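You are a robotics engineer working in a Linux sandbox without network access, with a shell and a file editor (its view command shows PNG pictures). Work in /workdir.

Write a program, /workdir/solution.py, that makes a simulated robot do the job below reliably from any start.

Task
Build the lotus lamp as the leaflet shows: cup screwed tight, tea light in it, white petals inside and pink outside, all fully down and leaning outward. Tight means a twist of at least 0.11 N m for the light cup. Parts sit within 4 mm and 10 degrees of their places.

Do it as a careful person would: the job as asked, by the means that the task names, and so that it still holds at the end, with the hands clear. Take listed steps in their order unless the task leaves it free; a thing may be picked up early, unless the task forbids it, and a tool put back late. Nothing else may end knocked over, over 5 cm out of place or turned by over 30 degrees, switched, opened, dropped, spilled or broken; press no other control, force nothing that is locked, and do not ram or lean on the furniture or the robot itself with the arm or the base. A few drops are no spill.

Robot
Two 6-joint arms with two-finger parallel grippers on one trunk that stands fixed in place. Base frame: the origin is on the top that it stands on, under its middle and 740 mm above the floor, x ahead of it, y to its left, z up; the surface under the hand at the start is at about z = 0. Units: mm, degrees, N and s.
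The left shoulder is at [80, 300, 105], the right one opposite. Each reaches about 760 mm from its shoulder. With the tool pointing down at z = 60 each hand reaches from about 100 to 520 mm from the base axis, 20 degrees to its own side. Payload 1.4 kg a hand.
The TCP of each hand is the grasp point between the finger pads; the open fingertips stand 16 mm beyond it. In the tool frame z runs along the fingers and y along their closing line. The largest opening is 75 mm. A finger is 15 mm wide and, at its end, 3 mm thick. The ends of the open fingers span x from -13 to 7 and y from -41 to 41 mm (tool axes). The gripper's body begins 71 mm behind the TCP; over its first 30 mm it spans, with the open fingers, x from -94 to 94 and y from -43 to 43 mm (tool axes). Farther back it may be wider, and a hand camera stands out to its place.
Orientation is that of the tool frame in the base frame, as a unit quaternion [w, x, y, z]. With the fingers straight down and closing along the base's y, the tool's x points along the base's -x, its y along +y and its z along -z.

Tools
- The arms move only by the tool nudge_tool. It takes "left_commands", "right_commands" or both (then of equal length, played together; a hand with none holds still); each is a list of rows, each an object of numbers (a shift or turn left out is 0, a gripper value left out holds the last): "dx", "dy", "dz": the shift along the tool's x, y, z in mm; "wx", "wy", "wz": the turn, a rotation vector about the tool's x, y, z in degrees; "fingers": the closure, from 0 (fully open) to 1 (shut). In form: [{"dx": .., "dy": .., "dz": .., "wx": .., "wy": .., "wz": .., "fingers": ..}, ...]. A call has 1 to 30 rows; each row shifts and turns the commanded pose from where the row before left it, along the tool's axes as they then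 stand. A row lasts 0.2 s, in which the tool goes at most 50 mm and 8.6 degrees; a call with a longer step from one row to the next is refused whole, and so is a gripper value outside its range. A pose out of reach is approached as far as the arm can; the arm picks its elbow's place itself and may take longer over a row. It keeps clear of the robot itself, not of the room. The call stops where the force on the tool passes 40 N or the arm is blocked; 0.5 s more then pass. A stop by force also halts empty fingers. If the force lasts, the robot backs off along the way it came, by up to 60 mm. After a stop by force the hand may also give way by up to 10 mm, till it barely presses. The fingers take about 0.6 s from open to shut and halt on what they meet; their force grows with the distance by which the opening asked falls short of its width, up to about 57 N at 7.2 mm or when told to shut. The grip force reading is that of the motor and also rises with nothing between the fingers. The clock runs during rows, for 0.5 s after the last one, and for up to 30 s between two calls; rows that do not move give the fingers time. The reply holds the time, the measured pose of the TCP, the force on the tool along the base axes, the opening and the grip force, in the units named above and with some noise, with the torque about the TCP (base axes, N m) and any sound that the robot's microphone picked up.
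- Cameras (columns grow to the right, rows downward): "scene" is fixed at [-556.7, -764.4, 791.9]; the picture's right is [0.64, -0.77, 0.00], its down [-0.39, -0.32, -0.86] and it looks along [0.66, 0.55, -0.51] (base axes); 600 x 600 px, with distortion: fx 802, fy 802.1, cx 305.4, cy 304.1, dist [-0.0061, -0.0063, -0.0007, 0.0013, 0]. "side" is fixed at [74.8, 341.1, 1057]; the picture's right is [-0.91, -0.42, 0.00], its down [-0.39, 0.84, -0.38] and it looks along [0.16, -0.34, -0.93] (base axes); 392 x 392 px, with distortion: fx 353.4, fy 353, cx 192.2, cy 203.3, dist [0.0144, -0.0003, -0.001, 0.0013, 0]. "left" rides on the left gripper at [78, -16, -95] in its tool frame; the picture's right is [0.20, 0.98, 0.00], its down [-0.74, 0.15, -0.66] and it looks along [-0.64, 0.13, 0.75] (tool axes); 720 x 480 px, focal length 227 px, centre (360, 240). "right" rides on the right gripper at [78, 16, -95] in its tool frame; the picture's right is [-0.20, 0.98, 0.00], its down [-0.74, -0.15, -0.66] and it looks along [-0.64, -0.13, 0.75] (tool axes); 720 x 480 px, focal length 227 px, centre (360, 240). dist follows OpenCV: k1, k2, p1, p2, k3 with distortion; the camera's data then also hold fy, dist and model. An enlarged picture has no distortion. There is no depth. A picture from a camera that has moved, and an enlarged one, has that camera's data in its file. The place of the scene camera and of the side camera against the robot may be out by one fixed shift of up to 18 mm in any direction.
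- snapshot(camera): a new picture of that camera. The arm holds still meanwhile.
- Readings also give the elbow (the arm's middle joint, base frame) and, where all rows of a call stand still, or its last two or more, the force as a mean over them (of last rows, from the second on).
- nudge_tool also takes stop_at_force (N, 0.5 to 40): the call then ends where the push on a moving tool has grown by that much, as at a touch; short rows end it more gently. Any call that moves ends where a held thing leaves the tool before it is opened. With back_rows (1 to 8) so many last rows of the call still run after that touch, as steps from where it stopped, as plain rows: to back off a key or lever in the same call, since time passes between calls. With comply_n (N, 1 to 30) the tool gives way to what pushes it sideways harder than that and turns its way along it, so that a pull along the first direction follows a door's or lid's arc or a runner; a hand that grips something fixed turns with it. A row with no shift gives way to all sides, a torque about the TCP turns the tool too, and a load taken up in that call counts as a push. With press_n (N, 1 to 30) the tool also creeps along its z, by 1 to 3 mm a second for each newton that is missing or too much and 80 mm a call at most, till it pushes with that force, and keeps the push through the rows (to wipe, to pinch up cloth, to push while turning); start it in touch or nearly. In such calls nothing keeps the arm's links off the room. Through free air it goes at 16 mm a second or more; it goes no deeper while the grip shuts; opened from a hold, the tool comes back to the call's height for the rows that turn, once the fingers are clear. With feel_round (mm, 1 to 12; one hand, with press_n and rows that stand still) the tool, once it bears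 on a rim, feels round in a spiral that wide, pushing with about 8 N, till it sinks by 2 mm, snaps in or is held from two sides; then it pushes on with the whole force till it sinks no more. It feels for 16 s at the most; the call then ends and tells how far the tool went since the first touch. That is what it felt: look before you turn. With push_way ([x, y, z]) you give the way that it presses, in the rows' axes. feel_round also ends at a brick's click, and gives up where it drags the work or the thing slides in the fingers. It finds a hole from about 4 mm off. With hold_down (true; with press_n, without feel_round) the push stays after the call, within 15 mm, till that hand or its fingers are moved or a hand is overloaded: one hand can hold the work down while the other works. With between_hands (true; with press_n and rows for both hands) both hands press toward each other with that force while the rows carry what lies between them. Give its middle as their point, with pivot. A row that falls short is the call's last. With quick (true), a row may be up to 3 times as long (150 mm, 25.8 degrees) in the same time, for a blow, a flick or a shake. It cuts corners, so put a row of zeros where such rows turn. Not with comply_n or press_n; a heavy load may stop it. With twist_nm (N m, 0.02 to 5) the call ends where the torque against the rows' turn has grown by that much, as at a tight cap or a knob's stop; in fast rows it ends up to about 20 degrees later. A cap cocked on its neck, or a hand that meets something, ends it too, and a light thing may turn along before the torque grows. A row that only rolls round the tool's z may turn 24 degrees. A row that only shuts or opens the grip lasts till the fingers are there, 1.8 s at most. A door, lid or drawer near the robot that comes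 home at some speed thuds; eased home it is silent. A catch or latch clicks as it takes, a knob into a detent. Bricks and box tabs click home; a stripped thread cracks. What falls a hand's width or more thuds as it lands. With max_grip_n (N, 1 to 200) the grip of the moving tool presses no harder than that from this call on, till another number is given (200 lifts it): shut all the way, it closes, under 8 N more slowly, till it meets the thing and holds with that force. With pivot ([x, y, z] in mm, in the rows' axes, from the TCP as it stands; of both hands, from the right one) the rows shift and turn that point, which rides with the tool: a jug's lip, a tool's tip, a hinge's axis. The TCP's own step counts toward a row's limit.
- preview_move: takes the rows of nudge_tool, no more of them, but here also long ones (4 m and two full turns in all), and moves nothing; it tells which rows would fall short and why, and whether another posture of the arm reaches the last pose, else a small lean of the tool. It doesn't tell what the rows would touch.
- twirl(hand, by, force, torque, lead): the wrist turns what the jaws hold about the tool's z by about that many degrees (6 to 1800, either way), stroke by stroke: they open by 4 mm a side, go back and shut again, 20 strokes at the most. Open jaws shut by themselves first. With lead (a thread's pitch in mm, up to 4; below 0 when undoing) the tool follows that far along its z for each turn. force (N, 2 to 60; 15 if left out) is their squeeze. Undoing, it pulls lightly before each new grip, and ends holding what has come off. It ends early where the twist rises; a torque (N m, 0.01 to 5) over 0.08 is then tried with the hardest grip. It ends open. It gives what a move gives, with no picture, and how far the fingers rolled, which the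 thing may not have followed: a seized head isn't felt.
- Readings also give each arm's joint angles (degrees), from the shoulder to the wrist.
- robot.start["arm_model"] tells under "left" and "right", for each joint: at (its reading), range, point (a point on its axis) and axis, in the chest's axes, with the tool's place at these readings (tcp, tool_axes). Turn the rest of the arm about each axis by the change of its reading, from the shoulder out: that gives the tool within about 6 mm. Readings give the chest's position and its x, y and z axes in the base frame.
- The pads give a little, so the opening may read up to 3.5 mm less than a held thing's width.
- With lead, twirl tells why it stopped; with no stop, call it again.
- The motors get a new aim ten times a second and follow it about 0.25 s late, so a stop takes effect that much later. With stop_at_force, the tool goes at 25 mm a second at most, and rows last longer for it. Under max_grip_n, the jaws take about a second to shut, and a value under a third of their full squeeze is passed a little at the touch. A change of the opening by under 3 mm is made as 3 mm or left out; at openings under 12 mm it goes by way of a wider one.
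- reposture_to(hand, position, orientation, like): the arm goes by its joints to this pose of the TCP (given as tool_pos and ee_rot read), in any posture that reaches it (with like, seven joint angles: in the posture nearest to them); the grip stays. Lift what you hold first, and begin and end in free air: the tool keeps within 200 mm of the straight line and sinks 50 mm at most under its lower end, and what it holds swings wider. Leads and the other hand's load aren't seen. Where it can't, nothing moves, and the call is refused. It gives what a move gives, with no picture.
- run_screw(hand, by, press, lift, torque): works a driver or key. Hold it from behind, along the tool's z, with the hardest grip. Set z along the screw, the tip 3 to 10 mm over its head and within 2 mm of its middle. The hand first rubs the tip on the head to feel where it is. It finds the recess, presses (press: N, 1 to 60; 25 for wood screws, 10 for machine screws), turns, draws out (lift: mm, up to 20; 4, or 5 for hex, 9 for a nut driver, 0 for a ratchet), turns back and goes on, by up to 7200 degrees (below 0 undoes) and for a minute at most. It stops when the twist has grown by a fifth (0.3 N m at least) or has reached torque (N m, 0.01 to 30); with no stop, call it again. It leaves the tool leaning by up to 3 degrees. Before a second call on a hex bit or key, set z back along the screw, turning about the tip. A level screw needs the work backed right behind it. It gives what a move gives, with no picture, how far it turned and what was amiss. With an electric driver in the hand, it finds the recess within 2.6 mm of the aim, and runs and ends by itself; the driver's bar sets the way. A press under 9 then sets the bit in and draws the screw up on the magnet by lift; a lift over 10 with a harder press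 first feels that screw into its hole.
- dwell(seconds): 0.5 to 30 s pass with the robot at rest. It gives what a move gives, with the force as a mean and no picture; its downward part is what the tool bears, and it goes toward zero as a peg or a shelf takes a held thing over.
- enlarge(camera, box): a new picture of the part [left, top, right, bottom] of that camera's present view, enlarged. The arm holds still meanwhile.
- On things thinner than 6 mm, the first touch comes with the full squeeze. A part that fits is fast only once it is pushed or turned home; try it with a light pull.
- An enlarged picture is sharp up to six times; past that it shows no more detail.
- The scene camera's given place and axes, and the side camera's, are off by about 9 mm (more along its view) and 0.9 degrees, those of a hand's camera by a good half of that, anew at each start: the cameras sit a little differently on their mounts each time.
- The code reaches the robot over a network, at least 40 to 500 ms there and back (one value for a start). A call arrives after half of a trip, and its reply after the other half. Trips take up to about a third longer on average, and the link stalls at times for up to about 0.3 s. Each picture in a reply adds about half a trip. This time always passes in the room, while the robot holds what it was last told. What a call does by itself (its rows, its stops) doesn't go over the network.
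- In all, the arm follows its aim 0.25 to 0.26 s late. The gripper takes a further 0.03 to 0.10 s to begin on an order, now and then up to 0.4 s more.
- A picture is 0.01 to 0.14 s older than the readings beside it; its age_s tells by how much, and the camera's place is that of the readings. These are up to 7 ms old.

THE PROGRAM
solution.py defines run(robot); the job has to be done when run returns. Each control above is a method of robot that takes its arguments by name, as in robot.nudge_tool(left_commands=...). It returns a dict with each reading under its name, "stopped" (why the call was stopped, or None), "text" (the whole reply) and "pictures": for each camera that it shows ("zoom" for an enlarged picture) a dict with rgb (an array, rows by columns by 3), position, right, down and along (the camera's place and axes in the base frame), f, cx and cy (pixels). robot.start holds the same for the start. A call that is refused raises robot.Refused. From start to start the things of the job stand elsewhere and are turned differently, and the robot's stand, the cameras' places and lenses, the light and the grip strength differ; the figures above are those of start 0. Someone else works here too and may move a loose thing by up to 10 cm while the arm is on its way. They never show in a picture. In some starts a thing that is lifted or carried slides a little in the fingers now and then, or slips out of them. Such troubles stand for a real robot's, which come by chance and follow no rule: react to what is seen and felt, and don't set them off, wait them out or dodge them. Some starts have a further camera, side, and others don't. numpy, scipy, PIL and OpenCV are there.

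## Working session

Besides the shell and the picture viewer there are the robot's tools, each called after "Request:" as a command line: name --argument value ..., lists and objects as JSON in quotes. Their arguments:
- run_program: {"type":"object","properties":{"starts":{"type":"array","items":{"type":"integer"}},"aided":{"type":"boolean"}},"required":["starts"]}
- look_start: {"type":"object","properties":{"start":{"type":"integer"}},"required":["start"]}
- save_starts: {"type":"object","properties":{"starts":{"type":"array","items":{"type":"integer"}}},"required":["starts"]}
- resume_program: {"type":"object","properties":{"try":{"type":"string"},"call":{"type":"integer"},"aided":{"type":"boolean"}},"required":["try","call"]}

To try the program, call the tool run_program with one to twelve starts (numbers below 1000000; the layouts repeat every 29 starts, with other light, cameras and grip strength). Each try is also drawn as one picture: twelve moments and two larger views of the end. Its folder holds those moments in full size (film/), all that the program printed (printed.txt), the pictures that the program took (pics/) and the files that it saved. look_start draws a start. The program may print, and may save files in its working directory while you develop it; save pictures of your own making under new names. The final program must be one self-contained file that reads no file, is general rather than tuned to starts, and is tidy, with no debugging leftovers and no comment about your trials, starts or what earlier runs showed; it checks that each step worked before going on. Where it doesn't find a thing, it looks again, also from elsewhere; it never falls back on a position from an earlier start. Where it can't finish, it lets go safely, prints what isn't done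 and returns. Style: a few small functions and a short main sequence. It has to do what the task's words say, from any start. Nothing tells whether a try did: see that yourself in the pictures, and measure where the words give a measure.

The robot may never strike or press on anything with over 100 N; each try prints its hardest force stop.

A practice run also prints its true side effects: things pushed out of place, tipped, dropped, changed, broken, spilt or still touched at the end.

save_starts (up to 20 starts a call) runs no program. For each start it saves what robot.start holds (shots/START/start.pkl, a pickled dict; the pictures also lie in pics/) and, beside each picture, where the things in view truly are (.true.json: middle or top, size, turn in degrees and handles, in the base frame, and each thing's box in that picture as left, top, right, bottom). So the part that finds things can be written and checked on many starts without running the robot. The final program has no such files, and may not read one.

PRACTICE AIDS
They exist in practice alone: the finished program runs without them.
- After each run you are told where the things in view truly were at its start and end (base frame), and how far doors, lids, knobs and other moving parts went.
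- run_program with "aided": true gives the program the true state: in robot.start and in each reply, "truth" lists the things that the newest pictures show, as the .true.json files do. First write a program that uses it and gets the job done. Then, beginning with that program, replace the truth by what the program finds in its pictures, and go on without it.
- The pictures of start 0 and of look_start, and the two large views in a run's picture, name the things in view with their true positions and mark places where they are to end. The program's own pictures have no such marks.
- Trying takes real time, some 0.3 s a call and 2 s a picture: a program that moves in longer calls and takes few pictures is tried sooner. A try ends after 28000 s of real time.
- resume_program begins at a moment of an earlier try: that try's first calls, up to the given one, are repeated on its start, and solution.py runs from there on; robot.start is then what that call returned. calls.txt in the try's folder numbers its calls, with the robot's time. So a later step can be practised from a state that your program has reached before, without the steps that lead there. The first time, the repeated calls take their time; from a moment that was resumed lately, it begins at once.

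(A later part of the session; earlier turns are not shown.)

```bash
cd /workdir && cat src/a_geometry.py src/b_parts.py src/c_arm.py
```

```text
"""Builds the lotus lamp: cup, tea light, five white petals, five pink petals.

The arms are first calibrated against the lamp's base with their own cameras. Parts are found by
colour and measured by fitting their outlines. A petal is picked where it lies, passed between the
hands till it is held upright by the edges of its blade, and pushed into its slot.
Units: mm, degrees, N. Poses are 4 x 4 matrices; the table is z = 0.
"""
import functools
import itertools
from dataclasses import dataclass

import cv2
import numpy as np
from scipy import ndimage
from scipy.optimize import least_squares
from scipy.spatial import cKDTree
from scipy.spatial.distance import cdist
from scipy.spatial.transform import Rotation

cv2.setNumThreads(1)
RNG = np.random.default_rng(0)


class Trouble(Exception):
    """A step did not work."""


# ---------------------------------------------------------------- poses

def turn(axis, degrees):
    """Rotation(s) about the axis 'x', 'y' or 'z'."""
    a = np.radians(np.asarray(degrees, float))
    i, j = {'x': (1, 2), 'y': (2, 0), 'z': (0, 1)}[axis]
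    T = np.tile(np.eye(4), a.shape + (1, 1))
    T[..., i, i] = T[..., j, j] = np.cos(a)
    T[..., j, i] = np.sin(a)
    T[..., i, j] = -np.sin(a)
    return T


def shift(x=0., y=0., z=0.):
    offset = np.stack(np.broadcast_arrays(x, y, z), -1)
    T = np.tile(np.eye(4), offset.shape[:-1] + (1, 1))
    T[..., :3, 3] = offset
    return T


def motion(x):
    """Pose(s) from a shift and a rotation vector."""
    x = np.asarray(x, float)
    T = shift(x[..., 0], x[..., 1], x[..., 2])
    T[..., :3, :3] = Rotation.from_rotvec(x[..., 3:], degrees=True).as_matrix()
    return T


def twist(T):
    """Shift and rotation vector of pose(s)."""
    return np.concatenate([T[..., :3, 3], Rotation.from_matrix(T[..., :3, :3]).as_rotvec(degrees=True)], -1)


def apply(T, points):
    """Points (n x 3, or one) moved by pose(s)."""
    points = np.asarray(points, float)
    moved = np.atleast_2d(points) @ np.swapaxes(T[..., :3, :3], -1, -2) + T[..., None, :3, 3]
    return moved[..., 0, :] if points.ndim == 1 else moved


def norm(v):
    return np.linalg.norm(v, axis=-1)


def unit(v):
    return v / np.maximum(norm(v), 1e-9)[..., None]


def apart(A, B):
    """Distance and angle between two poses."""
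    d = twist(inv(A) @ B)
    return norm(d[..., :3]), norm(d[..., 3:])


def circle(radius, z=0., count=36):
    a = np.linspace(0, 2 * np.pi, count, endpoint=False)
    return np.stack([radius * np.cos(a), radius * np.sin(a), np.full(count, float(z))], 1)


def grid(*axes):
    return np.stack(np.meshgrid(*axes, indexing='ij'), -1).reshape(-1, len(axes)).astype(float)


def facing(direction):
    """Rotation(s) that point z along the direction(s)."""
    x, y, z = np.moveaxis(unit(direction), -1, 0)
    return turn('z', np.degrees(np.arctan2(y, x))) @ turn('y', np.degrees(np.arccos(z)))


def between(A, B, step=6., angle=3.):
    """Poses along the straight way from A (left out) to B."""
    change = twist(inv(A) @ B)
    count = int(max(norm(change[:3]) / step, norm(change[3:]) / angle)) + 1
    return A @ motion(np.linspace(0, 1, count + 1)[1:, None] * change)


inv = np.linalg.inv



# ---------------------------------------------------------------- the parts

YELLOW_TOP, GREEN_TOP, STUD_TOP, SLOT_DEPTH = 53., 40.9, 64., 19.


class Part:
    """A part made of convex solids, each given by its colour and its corners."""
    redundancy = 4      # so many neighbouring edge points share their errors

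    def __init__(self, name, solids, skin):
        self.name, self.solids, self.skin = name, solids, skin
        self.centre = skin.mean(0)
        self.balls = skin[cKDTree(skin).query(np.unique(np.round(skin / 9) * 9, axis=0))[1]]

    def edges(self, view, pose):
        """For each solid: its colour, points of its outline, and their outward normals in the picture."""
        outlines = []
        for colour, corners in self.solids:
            pixels = view.project(apply(pose, corners))
            hull = cv2.convexHull(pixels.astype(np.float32), returnPoints=False)[:, 0]
            normals = unit(pixels[np.roll(hull, -1)] - pixels[hull])[:, ::-1] * [1, -1]
            outlines.append((colour, corners[hull], normals, (normals * pixels[hull]).sum(1)))
        for k, (colour, corners, normals, _) in enumerate(outlines):
            sides = np.roll(corners, -1, 0) - corners
            ends = np.cumsum(norm(sides))
            stations = np.arange(1, ends[-1], 2.)
            i = np.searchsorted(ends, stations)
            points = apply(pose, corners[i] + sides[i] * (1 - (ends[i] - stations) / norm(sides[i]))[:, None])
            pixels = view.project(points)
            outside = np.all([((pixels @ n.T - d).max(1) > 1.5) | (j == k) for j, (_, _, n, d) in enumerate(outlines)], 0)
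            yield colour, points[outside], normals[i][outside]


def lathed(name, *solids):
    """A round part; each solid is a colour and a list of (radius, height)."""
    skin = [circle(r * share, z, 16) for _, rings in solids for r, z in rings for share in (1, .55)]
    return Part(name, [(colour, np.vstack([circle(r, z) for r, z in rings])) for colour, rings in solids], np.vstack(skin))


class Petal(Part):
    """A petal. Its frame is at the foot of the tab: z up the tab, y the way the blade leans."""
    KNEE, FOLD, THICK = 24., 16., 5.5
    STATIONS = np.array([0, .2, .38, .52, .68, .86, 1])

    def __init__(self, colour, length, widths, lean, ring, top, phase):
        self.colour, self.length, self.widths = colour, length, widths
        self.slots = turn('z', phase - 90 + 72 * np.arange(5)) @ shift(0, ring, top)
        self.knee = shift(z=self.KNEE) @ turn('x', -lean)
        half = self.half(self.STATIONS, (0, 1))
        tab = np.vstack([grid((-8.3, 8.3), (-2.3, 2.3), [0]), grid((-9, 9), (-3, 3), (1, 25))])
        skin = np.vstack([self.surface(20, 4), grid(np.linspace(-9, 9, 5), (-3, 3), np.linspace(0, 24, 7))])
        super().__init__(colour + ' petal', [('white', tab), (colour, half), (colour, half * [-1, 1, 1])], skin)

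    def half(self, along, across):
        """Points on both faces of one half of the blade, at these shares of its length and width."""
        x, y, z = grid(across, (-self.THICK / 2, self.THICK / 2), along).T
        return apply(self.knee @ turn('z', -self.FOLD), np.c_[x * np.interp(z, self.STATIONS, self.widths), y, z * self.length])

    def surface(self, along, across):
        half = self.half(np.linspace(0, 1, along), np.linspace(0, 1, across))
        return np.vstack([half, half * [-1, 1, 1]])


WHITE = Petal('white', 70., (9, 16.9, 22.4, 23.4, 20.2, 11.3, .3), 18., 37.5, YELLOW_TOP, 0)
PINK = Petal('pink', 75.8, (9, 20.1, 26.8, 28., 24.1, 13.4, .3), 42., 60., GREEN_TOP, 36)
CUP = lathed('cup', ('gold', [(22.8, 14), (22.8, 28)]), ('gold', [(12, 0), (12, 14)]))
LIGHT = lathed('tea light', ('white', [(19, 0), (19, 24)]), ('yellow', [(2.5, 24), (5, 32), (.5, 45)]))
DRUM = lathed('yellow tier', ('yellow', [(48.85, GREEN_TOP), (48.85, YELLOW_TOP)]))


class Base:
    """The lamp's base. It is measured by the rims of its yellow top and of its ten slots."""
    centre, redundancy = np.array([0, 0, YELLOW_TOP]), 1
    slots = np.concatenate([WHITE.slots, PINK.slots])
    skin = np.vstack([circle(r, z, int(1.3 * r)) for r, z in (
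        (12, 53), (24, 53), (34, 53), (42, 53), (49, 53), (49, 47), (56, 41), (62, 41), (68, 41), (73.6, 41),
        (73.6, 35), (76, 29), (84, 26), (86, 18), (86, 8))] + [circle(3, STUD_TOP, 4)])

    def __init__(self):
        long = grid(np.linspace(-7.5, 7.5, 8), (-3.4, 3.4), [0])
        short = grid((-9.55, 9.55), (-1.8, 0, 1.8), [0])
        rim, inward = np.vstack([long, short]), -np.sign(np.vstack([long * [0, 1, 0], short * [1, 0, 0]]))
        self.rims = np.vstack([circle(48.85, YELLOW_TOP, 90), *apply(self.slots, rim)])
        self.beyond = np.vstack([circle(49.85, YELLOW_TOP, 90), *apply(self.slots, rim + inward)])

    def edges(self, view, pose):
        points, beyond = apply(pose, self.rims), apply(pose, self.beyond)
        pixels = view.project(points)
        tangents = view.project(points + np.cross(beyond - points, pose[:3, 2])) - pixels
        normals = unit(tangents)[:, ::-1] * [1, -1]
        yield 'light', points, normals * np.sign((normals * (view.project(beyond) - pixels)).sum(1))[:, None]


BASE = Base()


# ---------------------------------------------------------------- the arms

UPPER, FORE, CRANK, WRIST, HAND, OFFSET = 264., 245., 60., 73.9, 166.4, 43.7
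LOW = np.array([-148, -88, 2, -88, -88, -118.])
HIGH = np.array([148, 118, 175, 88, 88, 118.])
LEVERS = np.radians([400, 450, 350, 220, 200, 110])
LINKS = (('z', (0, 0, 0)), ('y', (20, 0, 0)), ('y', (0, 0, UPPER)), ('y', (-CRANK, 0, FORE)),
         ('x', (0, 0, WRIST)), ('z', (0, 0, 0)))
FINGER_ROWS = ((13.5, -2, 4.5, 2.3, 3), (7, -8, 4, 2.8, 4), (0, -14, 4, 3.5, 4), (-8, -20, 3, 4.5, 4),
               (-18, -27, 2, 6.5, 4), (-30, -34, 0, 9, 4), (-44, -48, -4, 13, 4))
LINK_BALLS = {3: [(0, 0, 0, 44), (0, 0, 40, 36), (-66, 0, 74, 42)],
              2: [(-55, 0, z, 40) for z in (20, 70, 120, 170, 210)],
              1: [(0, 0, 264, 55)] + [(0, 0, z, 42) for z in (180, 120, 60)],
              0: [(0, 0, -60, 50), (15, 0, 0, 55)]}
OUTERMOST = [0, 1, 4, 5, 14, 15, 20, 21, 30, 31, 36, 37, 46, 47, 52, 53, 54, 55, 58, 59, 62, 63, 64, 67, 83, 84]
LUMPS = {'finger': slice(0, 64, 2), 'thumb': slice(1, 64, 2), 'palm': slice(64, 84), 'camera': slice(84, 90),
         'wrist': slice(90, 93), 'forearm': slice(93, 98), 'upper arm': slice(98, 102), 'shoulder': slice(102, 104)}


def chain(q):
    """The six link frames and the tool frame, from the shoulder's frame."""
    frames, T = [], np.eye(4)
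    for k, (axis, offset) in enumerate(LINKS):
        T = T @ shift(*offset) @ turn(axis, q[..., k])
        frames.append(T)
    return frames + [T @ shift(OFFSET, 0, HAND)]


def unchain(T):
    """Joint angles for tool pose(s), and by how much they are within reach."""
    x, z = T[..., :3, 0], T[..., :3, 2]
    w = T[..., :3, 3] - HAND * z - OFFSET * x
    swing = np.arctan2(w[..., 1], w[..., 0])
    c, s = np.cos(swing), np.sin(swing)
    (x_out, x_left), (z_out, z_left) = [(c * v[..., 0] + s * v[..., 1], c * v[..., 1] - s * v[..., 0]) for v in (x, z)]
    yaw = np.arcsin(np.clip(-z_left, -1, 1))
    pitch = np.arctan2(z_out, z[..., 2]) % (2 * np.pi)
    out, up = norm(w[..., :2]) - 20 - WRIST * np.sin(pitch), w[..., 2] - WRIST * np.cos(pitch)
    fore, span = np.hypot(FORE, CRANK), np.hypot(out, up)
    bend = np.arccos(np.clip((span ** 2 - UPPER ** 2 - fore ** 2) / (2 * UPPER * fore), -1, 1))
    lift = np.arctan2(out, up) - np.arctan2(fore * np.sin(bend), UPPER + fore * np.cos(bend))
    elbow = bend + np.arctan2(CRANK, FORE)
    roll = np.arctan2(x_left * np.cos(yaw) + (x_out * np.sin(pitch) + x[..., 2] * np.cos(pitch)) * np.sin(yaw),
                      x_out * np.cos(pitch) - x[..., 2] * np.sin(pitch))
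    q = np.degrees(np.stack([swing, lift, elbow, pitch - lift - elbow, yaw, roll], -1))
    return q, np.minimum(UPPER + fore - span, norm(w[..., :2]) - 50) / 2


def sag(q):
    """How far each joint gives way under the arm's weight, by its softness and its play."""
    lift, fore, pitch = np.moveaxis(np.radians(np.cumsum(q[..., 1:4], -1)), -1, 0)
    yaw = np.radians(q[..., 4])
    wrist = (1.2 + .67 * np.cos(yaw)) * np.sin(pitch) - .09 * np.cos(pitch)
    elbow = wrist + 5.13 * np.sin(fore) - 1.44 * np.cos(fore)
    torques = np.stack([0 * yaw, elbow + 7.97 * np.sin(lift), elbow, wrist, .67 * np.cos(pitch) * np.sin(yaw), 0 * yaw], -1)
    return torques * [0, .045, .07, .22, .3, 0] + np.tanh(torques / .1) * [0, .15, 0, .13, .15, 0]


@functools.cache
def shut_gripper(side):
    balls = [(x, s * r, z, r) for z, x0, x1, r, n in FINGER_ROWS for x in np.linspace(x0, x1, n) for s in (-1, 1)]
    balls += [(x, s * 19, -62, 14) for x in np.linspace(-84, -4, 5) for s in (-1, 1)]
    balls += [(x, y, -75, 14) for x in (-80, -56, -32, -8) for y in (-33, -11, 11, 33)]
    balls += [(-44, 0, z, 32) for z in (-105, -135, -165)] + [(-76, 0, -98, 20), (85, -17 * side, -104, 22)]
    balls += [(x, -side * (x + 20) / 6, -115, 8) for x in (-5, 10, 25, 40, 55)]
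    return np.array(balls, float)


def gripper_balls(side, width):
    """Centres (in the tool frame) and radii of balls that fill the gripper at these opening(s)."""
    balls = shut_gripper(side)
    jaws = np.sign(balls[:, :3]) * [0, .5, 0] * (np.arange(len(balls)) < 64)[:, None]
    return balls[:, :3] + np.multiply.outer(width, jaws), balls[:, 3]


class Arm:
    """An arm with its camera. Joint angles q are as read; `errors` tells how the real arm differs:
    six joint offsets, the camera's place on the hand, and the shoulder's place on the table."""
    DOUBT = np.array([.5, .5, .6, 3, 2, 2.5, 3, 3, 8, .3, .3, .3, 12, 6, 3, .5, .5, .1])

    def __init__(self, name, start):
        self.name, self.side = name, 1 if name == 'left' else -1
        self.shoulder = shift(60, 300 * self.side, 105)
        self.lens = (shift(78, -16.2 * self.side, -95) @ turn('z', -90 - 11.7 * self.side)
                     @ turn('x', 41.05) @ turn('z', 180))
        self.rest = np.array([45. * self.side, -25, 105, 60, 0, 0])
        self.errors = np.zeros(len(self.DOUBT))
        self.table_tone = table_tone(start['pictures'][name]['rgb'])
        self.load = self.grip = self.hold = None    # the part in the hand, how it is held, its pose in the tool frame
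        self.read(start)
        self.aim, self.trim = self.reading, np.zeros(6)
        self.padding = np.minimum(.03 * norm(self.balls(self.rest, 0)[0] - self.tool(self.rest)[:3, 3]), 8)

    def read(self, reply):
        self.reading = shift(*reply[self.name + '_tool_pos'])
        self.reading[:3, :3] = Rotation.from_quat(np.roll(reply[self.name + '_ee_rot'], -1)).as_matrix()
        self.q = unchain(inv(self.shoulder) @ self.reading)[0]
        self.width, self.force = reply[self.name + '_width'], np.array(reply[self.name + '_contact_force'])

    def goal(self):
        """The joint angles that the arm was last sent to."""
        return unchain(inv(self.shoulder) @ self.aim)[0] - self.trim

    def frames(self, q, errors=None):
        errors = self.errors if errors is None else errors
        mount = self.shoulder @ motion(errors[12:])
        return [mount @ frame for frame in chain(q + errors[:6] + sag(q + errors[:6]))]

    def tool(self, q=None):
        return self.frames(self.q if q is None else q)[-1]

    def eye(self, errors=None):
        """The camera's pose in the tool frame."""
        return self.lens @ motion((self.errors if errors is None else errors)[6:12])

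    def camera(self, q, errors=None):
        return self.frames(q, errors)[-1] @ self.eye(errors)

    def solve(self, T):
        """Joint angles for true tool pose(s), and their distance from the arm's limits."""
        q, spare = unchain(inv(self.shoulder @ motion(self.errors[12:])) @ T)
        q = q - sag(q - sag(q)) - self.errors[:6]
        return q, np.minimum(spare, np.minimum(q - LOW, HIGH - q).min(-1))

    def balls(self, q, width=None):
        """Centres and radii of balls that fill the arm, in the order of LUMPS."""
        frames = self.frames(q)
        centres, radii = gripper_balls(self.side, self.width if width is None else width)
        links = [(frames[link], np.array(balls, float)) for link, balls in LINK_BALLS.items()]
        return (np.concatenate([apply(frames[-1], centres)] + [apply(T, balls[:, :3]) for T, balls in links], -2),
                np.concatenate([radii] + [balls[:, 3] for _, balls in links]))

    def guard(self, q, width):
        """The gap between the hand and the rest of the robot, as the robot itself reckons it from its readings."""
        frames = [self.shoulder @ frame for frame in chain(q)]
        centres, radii = gripper_balls(self.side, width)
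        centres, radii = apply(frames[-1], centres[..., OUTERMOST, :]), radii[OUTERMOST]
        gaps = [norm(np.maximum(abs(centres - middle) - half, 0)) - radii
                for middle, half in (((60, 300 * self.side, 0), (42, 104, 70)), ((0, 0, 0), (52, 52, 75)))]
        gaps += [norm(centres - apply(frames[link], ball[:3])[..., None, :]) - radii - ball[3]
                 for link in (1, 0) for ball in LINK_BALLS[link]]
        return np.min(gaps, (0, -1))

    def body(self):
        """Balls that fill the arm as it stands, with its load."""
        centres, radii = self.balls(self.q)
        if not self.load:
            return centres, radii
        load = apply(self.tool() @ self.hold, self.load.balls)
        return np.vstack([centres, load]), np.r_[radii, np.full(len(load), 2.)]
```

```bash
cd /workdir && cat src/d_view.py src/e_calibrate.py src/f_cell.py
```

```text
# ---------------------------------------------------------------- pictures

OTHER, TABLE, ROSE, PALE, GREY, YELLOW, GREEN, WOOD, HIDDEN = range(9)
LOOKS = {'white': {PALE: 1, GREY: .7}, 'pink': {ROSE: 1}, 'yellow': {YELLOW: 1, WOOD: .7},
         'gold': {YELLOW: 1, WOOD: 1, GREEN: 1, PALE: .7, GREY: .7, OTHER: .7}}


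def tones(rgb):
    """Redness, blueness and lightness of each pixel."""
    r, g, b = cv2.split(np.log(cv2.GaussianBlur(rgb.astype(np.float32), (0, 0), .9) + 4))
    return np.dstack([r - g, b - g, g])


def table_tone(rgb):
    """The tone of the table, the bluest large surface; all colours are judged against it."""
    pixels = tones(rgb)[::4, ::4].reshape(-1, 3)
    pixels = pixels[pixels[:, 2] > 3.7]
    blue = pixels[:, 1] - pixels[:, 0]
    tone = np.median(pixels[(blue > np.percentile(blue, 82)) & (blue < np.percentile(blue, 92))], 0)
    for _ in range(4):
        tone = np.median(pixels[norm(pixels[:, :2] - tone[:2]) < .1], 0)
    return tone


def label(red, blue, light):
    plain = (abs(red - .22) < .15) & (abs(blue + .2) < .17)
    table = (abs(red) < .16) & (abs(blue) < .13) & (blue - red > -.13) | (abs(red + .15) < .15) & (abs(blue - .12) < .12)
    rules = {TABLE: table, ROSE: (red > .42) & (blue > -.2) & (blue < .35 * red), PALE: plain & (light > .1),
             GREY: plain, YELLOW: (blue < -.95) & (red > .2), GREEN: (red < -.05) & (blue < -.3),
             WOOD: (blue < -.37) & (red > .1)}
    return np.select(list(rules.values()), list(rules), OTHER).astype(np.uint8)


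class View:
    """A hand camera's picture, with each pixel labelled by its colour."""

    def __init__(self, arm, picture):
        self.arm, self.focal = arm, picture['f']
        self.slack = .01    # by how much the camera's place may be out
        self.centre = np.array([picture['cx'], picture['cy']]) - .5
        reading = arm.reading.copy()
        axes = np.array([picture[axis] for axis in ('right', 'down', 'along')]).T
        reading[:3, :3] = Rotation.from_matrix(axes @ arm.lens[:3, :3].T).as_matrix()
        self.q = unchain(inv(arm.shoulder) @ reading)[0]
        self.place(arm.camera(self.q))
        red, blue, light = cv2.split(tones(picture['rgb']) - arm.table_tone)
        self.labels, self.light = label(red, blue, light), np.exp(light / 2).astype(np.float16)

    def place(self, pose):
        self.pose, self.inverse = pose, inv(pose)

    def project(self, points):
        seen = apply(self.inverse, points)
        return self.focal * seen[..., :2] / np.maximum(seen[..., 2:], 1) + self.centre

    def scale(self, points):
        """Pixels to the millimetre at these points."""
        return self.focal / np.maximum(apply(self.inverse, points)[..., 2], 1)

    def pick(self, image, pixels, outside):
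        x, y = np.moveaxis(np.rint(np.clip(pixels, -1, 1e4)).astype(np.int32), -1, 0)
        height, width = image.shape
        inside = (x >= 0) & (y >= 0) & (x < width) & (y < height)
        return np.where(inside, image[np.clip(y, 0, height - 1), np.clip(x, 0, width - 1)], outside)

    def colours(self, points):
        return self.pick(self.labels, self.project(points), HIDDEN)

    def hide(self, centres, radii):
        """Marks the convex hull of these balls as hidden."""
        front = apply(self.inverse, centres)[:, 2] > radii + 5
        rings = facing(centres[front] - self.pose[:3, 3])[:, None] @ np.c_[circle(1, count=10), np.zeros(10)][..., None]
        points = centres[front, None] + rings[..., :3, 0] * radii[front, None, None]
        if len(points):
            pixels = np.clip(self.project(points.reshape(-1, 3)), -8000, 8000).astype(np.int32)
            cv2.fillConvexPoly(self.labels, cv2.convexHull(pixels), HIDDEN)

    def field(self, colour, pixels):
        """How much these pixels look like the inside of a solid of that colour; nan where it can't be told."""
        labels = self.pick(self.labels, pixels, HIDDEN)
        if colour == 'light':
            covered = np.isin(labels, (HIDDEN, ROSE, PALE, GREY, TABLE))
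            return np.where(covered, np.nan, 2 * self.pick(self.light, pixels, 0).astype(float))
        return likeness(colour)[labels]

    def match(self, colour, points, normals, reach):
        """How far along their normals (mm) these edge points lie from the edges seen, and how clear these are."""
        scale = self.scale(points)
        spacing = np.maximum(reach * scale / 10, .5)
        offsets = spacing[:, None] * np.arange(-13, 14)
        beside = normals[:, None, ::-1] * [1, -1] * np.array([-1, 0, 1])[:, None, None, None]
        values = self.field(colour, self.project(points)[:, None] + offsets[..., None] * normals[:, None] + beside).mean(0)
        drop = sum(w * (values[:, 3 - k:24 - k] - values[:, 3 + k:24 + k]) for k, w in ((1, .5), (2, .3), (3, .2)))
        visible = np.isfinite(drop[:, 10])
        drop, offsets = np.nan_to_num(drop), offsets[:, 3:24]
        best = (drop * (1 - .004 * np.arange(-10, 11) ** 2)).argmax(1)[:, None]
        weights = np.maximum(drop, 0) ** 2 * (abs(np.arange(21) - best) <= 3) + 1e-9
        clear = np.take_along_axis(drop, best, 1)[:, 0] > (.12 if colour == 'light' else .35)
        return (weights * offsets).sum(1) / weights.sum(1) / scale, clear & visible, visible


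def likeness(colour):
    return np.array([LOOKS[colour].get(kind, 0) for kind in range(HIDDEN)] + [np.nan])


@dataclass
class Fit:
    pose: np.ndarray
    share: float    # of the visible outline that lies on edges in the pictures
    count: int      # of the edge points that do
    spread: np.ndarray  # covariance of a shift and a turn about the shape's centre
    shifts: np.ndarray  # of the shape in each view, within its slack


def edge_equations(shape, pose, view, reach):
    """For each edge found: how a small motion of the shape moves it, how far it is off, and its noise."""
    equations, visible = [], 0
    for colour, points, normals in shape.edges(view, pose):
        miss, found, seen = view.match(colour, points, normals, reach)
        rays = apply(view.inverse, points)
        push = np.c_[normals, -(normals * rays[:, :2]).sum(1) / rays[:, 2]] @ view.pose[:3, :3].T
        lever = np.radians(np.cross(points - apply(pose, shape.centre), push))
        equations.append(np.c_[push, lever, miss, np.hypot(.2, .5 / view.scale(points))][found])
        visible += seen.sum()
    return np.vstack(equations), visible


def fit(shape, pose, views, doubt=(6, 6, 6, 8, 8, 8), reaches=(6, 4, 3, 2, 1.2, 1)):
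    """The pose near `pose` that lays the shape's edges on the pictures. `doubt` tells how far off it may be
    (standard deviations, or a covariance), and each view's slack how far off its camera may be."""
    doubt = np.asarray(doubt, float)
    prior = np.diag(1 / np.repeat([1., 1.] + [view.slack for view in views], 3) ** 2)
    prior[:6, :6] = inv(doubt if doubt.ndim == 2 else np.diag(doubt ** 2))
    total = np.zeros(len(prior))
    for reach in reaches:
        blocks, visible = [], 0
        for k, view in enumerate(views):
            rows, seen = edge_equations(shape, shift(*total[6 + 3 * k:9 + 3 * k]) @ pose, view, reach)
            blocks.append(np.c_[rows[:, :6], np.kron(np.eye(len(views))[k], rows[:, :3]), rows[:, 6:]])
            visible += seen
        rows = np.vstack(blocks)
        slopes, miss, noise = rows[:, :-2], rows[:, -2], np.maximum(rows[:, -1], (reach - 1) / 4)
        step = np.zeros(len(prior))
        for tolerance in (4, 2, 1.5, 1.5):
            weights = 1 / (noise ** 2 + ((miss - slopes @ step) / tolerance) ** 2) / shape.redundancy
            normal = (slopes.T * weights) @ slopes + prior
            step = np.linalg.solve(normal, (slopes.T * weights) @ miss - prior @ total)
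        total += step
        pivot = shift(*apply(pose, shape.centre))
        pose = pivot @ motion(step[:6]) @ inv(pivot) @ pose
    count = int((abs(miss - slopes @ step) < 2 * noise).sum())
    return Fit(pose, count / max(visible, 1), count, inv(normal)[:6, :6], total[6:].reshape(-1, 3))


# ---------------------------------------------------------------- finding the base, calibrating the arms

def base_place(view, near, within):
    """Where a picture shows a yellow disc in a green ring, within that distance of `near`."""
    steps = np.arange(-within - 76, within + 77, 3.)
    radius = np.hypot(*np.meshgrid(*[np.arange(-75, 76, 3.)] * 2))
    disc, ring = [(zone / zone.sum()).astype(np.float32) for zone in ((radius > 26) & (radius < 47), (radius > 52) & (radius < 72))]
    top, tier = [view.colours(grid(near[0] + steps, near[1] + steps, [z])).reshape(len(steps), -1) for z in (YELLOW_TOP, GREEN_TOP)]
    score = sum(cv2.matchTemplate(image.astype(np.float32), kernel, cv2.TM_CCORR) for image, kernel in (
        (1. * (top == YELLOW) - (top == GREEN) - np.isin(top, (TABLE, WOOD)), disc),
        (1. * (tier == GREEN) - .5 * (tier == YELLOW) - np.isin(tier, (TABLE, WOOD)), ring)))
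    i, j = np.unravel_index(score.argmax(), score.shape)
    return shift(near[0] + steps[i + 25], near[1] + steps[j + 25]) if score.max() > .35 else None


def base_turn(view, pose):
    """The pose turned, by 36 degrees at most, so that its slots lie on the dark places."""
    poses = pose @ turn('z', np.arange(-36, 36.))
    inside, beside = [view.field('light', view.project(apply(poses, apply(BASE.slots, spots).reshape(-1, 3))))
                      for spots in (grid((-6, 6), (-1.5, 1.5), [0]), grid((-14, 14), (-1.5, 1.5), [0]))]
    return poses[np.nansum(beside - inside, 1).argmax()]


def sight_base(view, guess, within):
    """The base's pose in one picture, or None. It is sought within that distance of the guess."""
    def sure(found):
        return found.share > .72 and found.count > 70

    found = fit(BASE, guess, [view], (3, 3, 3, 1, 1, 2), (3, 2, 1.2, 1, 1))
    place = None if sure(found) and within < 20 else base_place(view, guess[:2, 3], within)
    if place is not None:
        pose = fit(DRUM, place @ turn('z', twist(guess)[5]), [view], (15, 15, 15, 3, 3, 1), (10, 7, 4, 2)).pose
        for reaches in ((4, 3), (4, 3, 2, 1.2, 1, 1)):
            found = fit(BASE, base_turn(view, pose), [view], (15, 15, 15, 5, 5, 15), reaches)
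            pose = found.pose
    return found if sure(found) else None


@dataclass
class Sighting:
    """The base as one arm's camera saw it."""
    arm: Arm
    q: np.ndarray
    seen: np.ndarray
    weight: np.ndarray

    @classmethod
    def of(cls, view, found):
        spread = 4 * found.spread + np.diag([.3, .3, .3, .08, .08, .08]) ** 2
        return cls(view.arm, view.q, view.inverse @ found.pose @ shift(*BASE.centre), inv(np.linalg.cholesky(spread)))


def adjust(arms, sightings, moved_at=None):
    """The arms' errors and the base's last pose that explain the sightings best, and the misfit of each.
    If `moved_at` is given, the base was moved just before that sighting."""
    count = len(Arm.DOUBT)
    q, seen, weights = [np.array([getattr(s, key) for s in sightings]) for key in ('q', 'seen', 'weight')]
    later = np.arange(len(sightings)) >= (moved_at or 0)

    def tops(x):
        poses = np.zeros((len(sightings), 4, 4))
        for arm, errors in zip(arms, x[:-6].reshape(2, count)):
            own = np.array([s.arm is arm for s in sightings])
            poses[own] = arm.camera(q[own], errors) @ seen[own]
        return poses

    def misfits(x):
        poses, (east, north, yaw) = tops(x), np.where(later[:, None], x[-3:], x[-6:-3]).T
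        turned = twist(poses @ turn('z', -yaw))
        turned[:, 5] = (turned[:, 5] + 36) % 72 - 36
        off = (weights @ (turned - np.c_[east, north, np.full(len(q), YELLOW_TOP), np.zeros((len(q), 3))])[..., None])[..., 0]
        return np.r_[off.ravel(), x[:-6] / np.tile(Arm.DOUBT, 2)]

    x = np.r_[arms[0].errors, arms[1].errors, np.zeros(6)]
    x[-6:] = twist(tops(x)[[0, -1]])[:, [0, 1, 5]].ravel()
    result = least_squares(misfits, x, x_scale='jac', ftol=1e-4)
    errors, (east, north, yaw) = result.x[:-6].reshape(2, count), result.x[-3:]
    return result.cost, errors, shift(east, north) @ turn('z', yaw), norm(result.fun[:6 * len(q)].reshape(-1, 6))


# ---------------------------------------------------------------- moving and looking

def joint_line(start, end, step):
    count = int(norm((end - start) * LEVERS) / step) + 1
    return np.linspace(start, end, count + 1)[1:]


def ball_gaps(centres, radii, others, other_radii):
    """For each ball, the gap to the nearest of the others."""
    gaps = np.full(centres.shape[:-1], 99.)
    reach = radii[:, None] + 30
    near = ((centres > (others - other_radii[:, None]).min(0) - reach)
            & (centres < (others + other_radii[:, None]).max(0) + reach)).all(-1)
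    gaps[near] = (cdist(centres[near], others) - other_radii).min(1)
    return np.where(near, gaps - radii, 99.)


def in_sight(eyes, points, centres, radii, beyond=0.):
    """For each eye and point: whether the line through them misses the balls, up to so far beyond the point."""
    rays, offsets = points - eyes[:, None], centres - eyes[:, None]
    along = unit(rays) @ offsets.transpose(0, 2, 1)
    hit = (offsets ** 2).sum(-1)[:, None] - along ** 2 < radii ** 2
    return ~(hit & (along > 0) & (along < norm(rays)[..., None] + beyond)).any(-1)


class Cell:
    """The robot in its room. It moves the arms clear of all that is known to be there."""
    MAST = np.vstack([circle(45, 20), circle(45, 60), *[circle(30, z, 12) for z in range(80, 500, 20)]])
    ACROSS = np.arange(-900, 901, 10.)

    def __init__(self, robot):
        self.robot = robot
        self.arms = [Arm(name, robot.start) for name in ('left', 'right')]
        self.floor, self.wall = 100., np.full(len(self.ACROSS), 520.)
        self.obstacles = {}
        self.put('mast', self.MAST)

    def other(self, arm):
        return self.arms[arm is self.arms[0]]

    def put(self, key, points):
        """Enters an obstacle; with None, takes it out."""
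        self.obstacles.pop(key, None)
        if points is not None:
            self.obstacles[key] = points
        self.tree = cKDTree(np.vstack(list(self.obstacles.values())))

    def room_gaps(self, points):
        """Distances from the table, the things on it and the leaflet that leans back behind them."""
        x, y, z = np.moveaxis(points, -1, 0)
        gaps = np.minimum(z - self.floor, .9 * (np.interp(y, self.ACROSS, self.wall) + .45 * z - x))
        low = (z < 220) | (x < 120)
        gaps[low] = np.minimum(gaps[low], self.tree.query(points[low], distance_upper_bound=80)[0])
        return gaps

    def clearance(self, arm, q, width=None, laden=True, alone=False):
        """The least gap of the arm and its load at these joint angles; more room is left far from the fingertips."""
        centres, radii = arm.balls(q, width)
        radii = radii + arm.padding
        own = norm(centres[..., 64:90:2, None, :] - centres[..., None, 98:, :]) - radii[64:90:2, None] - radii[98:]
        centres, radii = centres[..., :101, :], radii[:101]
        if laden and arm.load:
            centres = np.concatenate([centres, apply(arm.tool(q) @ arm.hold, arm.load.balls)], -2)
            radii = np.r_[radii, np.full(len(arm.load.balls), 2.)]
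        gaps = self.room_gaps(centres) - radii
        if not alone:
            gaps = np.minimum(gaps, ball_gaps(centres, radii, *self.other(arm).body()))
        wrist = apply(turn('z', -q[..., 0]) @ chain(q)[4], np.zeros(3))[..., 0]
        guard = arm.guard(q, arm.width if width is None else width)
        return np.minimum.reduce([gaps.min(-1), own.min((-1, -2)) + 15, 3 * (guard - 3), wrist - 40])

    def command(self, mover, tool, **arguments):
        reply = dict(getattr(self.robot, tool)(**arguments))
        if 'out of reach' in reply['text']:
            reply['stopped'] = reply['stopped'] or 'out of reach'
        for arm in self.arms:
            arm.read(reply)
            if reply['stopped'] and arm is mover or max(apart(arm.aim, arm.reading) / np.array([20, 5])) > 1:
                arm.aim, arm.trim = arm.reading, np.zeros(6)
        return reply

    def follow(self, arm, path, **options):
        """Drives through these joint angles, a row each. Tells why it stopped, or None."""
        for poses in np.array_split(arm.shoulder @ chain(np.array(path) + arm.trim)[-1], (len(path) + 29) // 30):
            steps = twist(inv(np.concatenate([[arm.aim], poses[:-1]])) @ poses)
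            arm.aim = poses[-1]
            stopped = self.rows(arm, [dict(zip(('dx', 'dy', 'dz', 'wx', 'wy', 'wz'), step)) for step in steps.tolist()], **options)
            if stopped:
                return stopped
        return None

    def rows(self, arm, rows, **options):
        return self.command(arm, 'nudge_tool', **{arm.name + '_commands': rows}, **options)['stopped']

    def open_to(self, arm, width):
        self.rows(arm, [{'fingers': float(np.clip(1 - width / 75, 0, 1))}])

    def shut(self, arm, force):
        self.rows(arm, [{'fingers': 1.}], max_grip_n=force)

    def slide(self, arm, pose, step=20., **options):
        """Moves the tool straight to a true pose."""
        path, spare = arm.solve(between(arm.tool(arm.goal()), pose, step, min(step, 7)))
        if spare.min() < -2:
            raise Trouble('the straight way leaves the reach of the arm')
        return self.follow(arm, path, **options)

    def settle(self, arm, point, tolerance=.4):
        """Makes up for the joints' friction, till this point of the tool is where it was sent."""
        goal = arm.goal()
        for attempt in range(5):
            miss = norm(apply(arm.tool(), point) - apply(arm.tool(goal), point))
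            if miss < tolerance or attempt == 4:
                break
            arm.trim = np.clip(arm.trim + goal - arm.q, -1.5, 1.5)
            self.follow(arm, [goal])
        if miss > 2.5:
            raise Trouble('the %s hand does not get to its place' % arm.name)

    def route(self, arm, goal):
        """Joint angles to pass on a free way to the goal."""
        ends = np.array([arm.q, goal])
        tight = np.minimum(self.clearance(arm, ends), 12) - 1.5

        def free(start, end):
            path = joint_line(start, end, 10)
            wanted = np.minimum((tight + .1 * norm((path[:, None] - ends) * LEVERS)).min(1), 12)
            return all((self.clearance(arm, path[i::4]) > wanted[i::4]).all() for i in range(min(4, len(path))))

        if free(*ends):
            return [goal]
        trees = [[[end]] for end in ends]
        for attempt in range(500):
            spread = np.array([10, 12, 12, 15, 15, 20]) * (.5 + attempt / 50) ** .5
            share = RNG.choice([0, .5, 1])
            via = np.clip(ends[0] + share * (ends[1] - ends[0]) + [0, -12, 0, 0, 0, 0] + spread * RNG.normal(size=6), LOW + 3, HIGH - 3)
            if self.clearance(arm, via) < 12 or via[2] < 22 or not 10 < via[1:4].sum() < 270:
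                continue
            ways = [next((way + [via] for way in [tree[0], *sorted(tree[1:], key=lambda w: norm((w[-1] - via) * LEVERS))[:2]]
                          if free(way[-1], via)), None) for tree in trees]
            if all(ways):
                return ways[0][1:] + ways[1][-2::-1]
            for tree, way in zip(trees, ways):
                tree += [way] if way else []
        raise Trouble('no free way for the %s arm' % arm.name)

    def travel(self, arm, goal, opening=None):
        """Goes to these joint angles by a free way, with the fingers so far open."""
        if opening is not None and opening < arm.width - 1:
            self.open_to(arm, opening)
        arm.trim = np.zeros(6)
        path, start = [], arm.goal()
        for end in self.route(arm, goal):
            shares = np.linspace(0, 1, 101)
            poses = chain(start + shares[:, None] * (end - start))[-1]
            distance, angle = apart(poses[:-1], poses[1:])
            effort = np.r_[0, np.cumsum(np.maximum(distance / 45, angle / 8))]
            shares = np.interp(np.linspace(0, effort[-1], int(effort[-1]) + 2)[1:], effort, shares)
            path += [*(start + shares[:, None] * (end - start)), end]
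            start = end
        stopped = self.follow(arm, path[:-1])
        if stopped or norm((arm.q - goal) * LEVERS) > 25:
            raise Trouble('the %s arm was held up: %s' % (arm.name, stopped))
        if opening is not None and opening > arm.width + 1:
            self.open_to(arm, opening)

    def park(self, arm):
        if abs(arm.q - arm.rest).max() > 3:
            self.travel(arm, arm.rest)

    def look(self, arm, target=None, radius=None):
        """A picture from the arm's camera, enlarged around the target if there is one."""
        if target is None:
            picture = self.robot.snapshot(camera=arm.name)['pictures'][arm.name]
        else:
            x, y, z = apply(inv(arm.camera(arm.q)), target)
            half = np.clip(227 * radius * norm([x, y, z]) / z ** 2, 40, 240) * np.array([1.5, 1])
            middle = np.clip(227 * np.array([x, y]) / z + (360, 240), half, (720, 480) - half)
            box = [int(edge) for edge in (*(middle - half), *(middle + half))]
            picture = self.robot.enlarge(camera=arm.name, box=box)['pictures']['zoom']
        view = View(arm, picture)
        for body in self.arms:
            centres, radii = body.balls(body.q)
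            for name, lump in LUMPS.items():
                if body is not arm or name != 'camera':
                    view.hide(centres[lump], radii[lump] * 1.15 + .7)
        return view

    def viewpoints(self, arm, target, near, far, elevation=30., count=4000):
        """Free joint angles from which the camera looks at the target, and the directions it is seen from."""
        ways = unit(RNG.normal(size=(count, 3)) + [0, 0, .7])
        ways = ways[ways[:, 2] > np.sin(np.radians(elevation))]
        roll, down, aside, distance = RNG.uniform((0, -28, -27, near), (360, -14, 27, far), (len(ways), 4)).T
        cameras = shift(*(target + ways * distance[:, None]).T) @ facing(-ways) @ turn('z', roll) @ turn('y', aside) @ turn('x', down)
        q, spare = arm.solve(cameras @ inv(arm.eye()))
        q, ways, eyes = [values[spare > 4][:300] for values in (q, ways, cameras[:, :3, 3])]
        centres, radii = arm.balls(q)
        good = in_sight(eyes, target[None], centres[:, 93:], radii[93:] + 25)[:, 0] & (self.clearance(arm, q) > 14)
        return q[good], ways[good]

    def visible(self, arm, eyes, points):
        """Which of the points the arm's camera sees from each of these places."""
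        near = [apply(body.tool() @ body.hold, body.load.skin) for body in self.arms if body.load]
        near = np.vstack(near + [self.tree.data[self.tree.query_ball_point(points.mean(0), 130)]])
        near = near[(cdist(near, points).min(1) > 7) & (near[:, 2] > points[:, 2].min())]
        near = np.unique(np.round(near / 6) * 6, axis=0)
        centres, radii = self.other(arm).balls(self.other(arm).q)
        return in_sight(eyes, points, near, 4.5) & in_sight(eyes, points, centres, radii * 1.15 + 1, 1e3)
```

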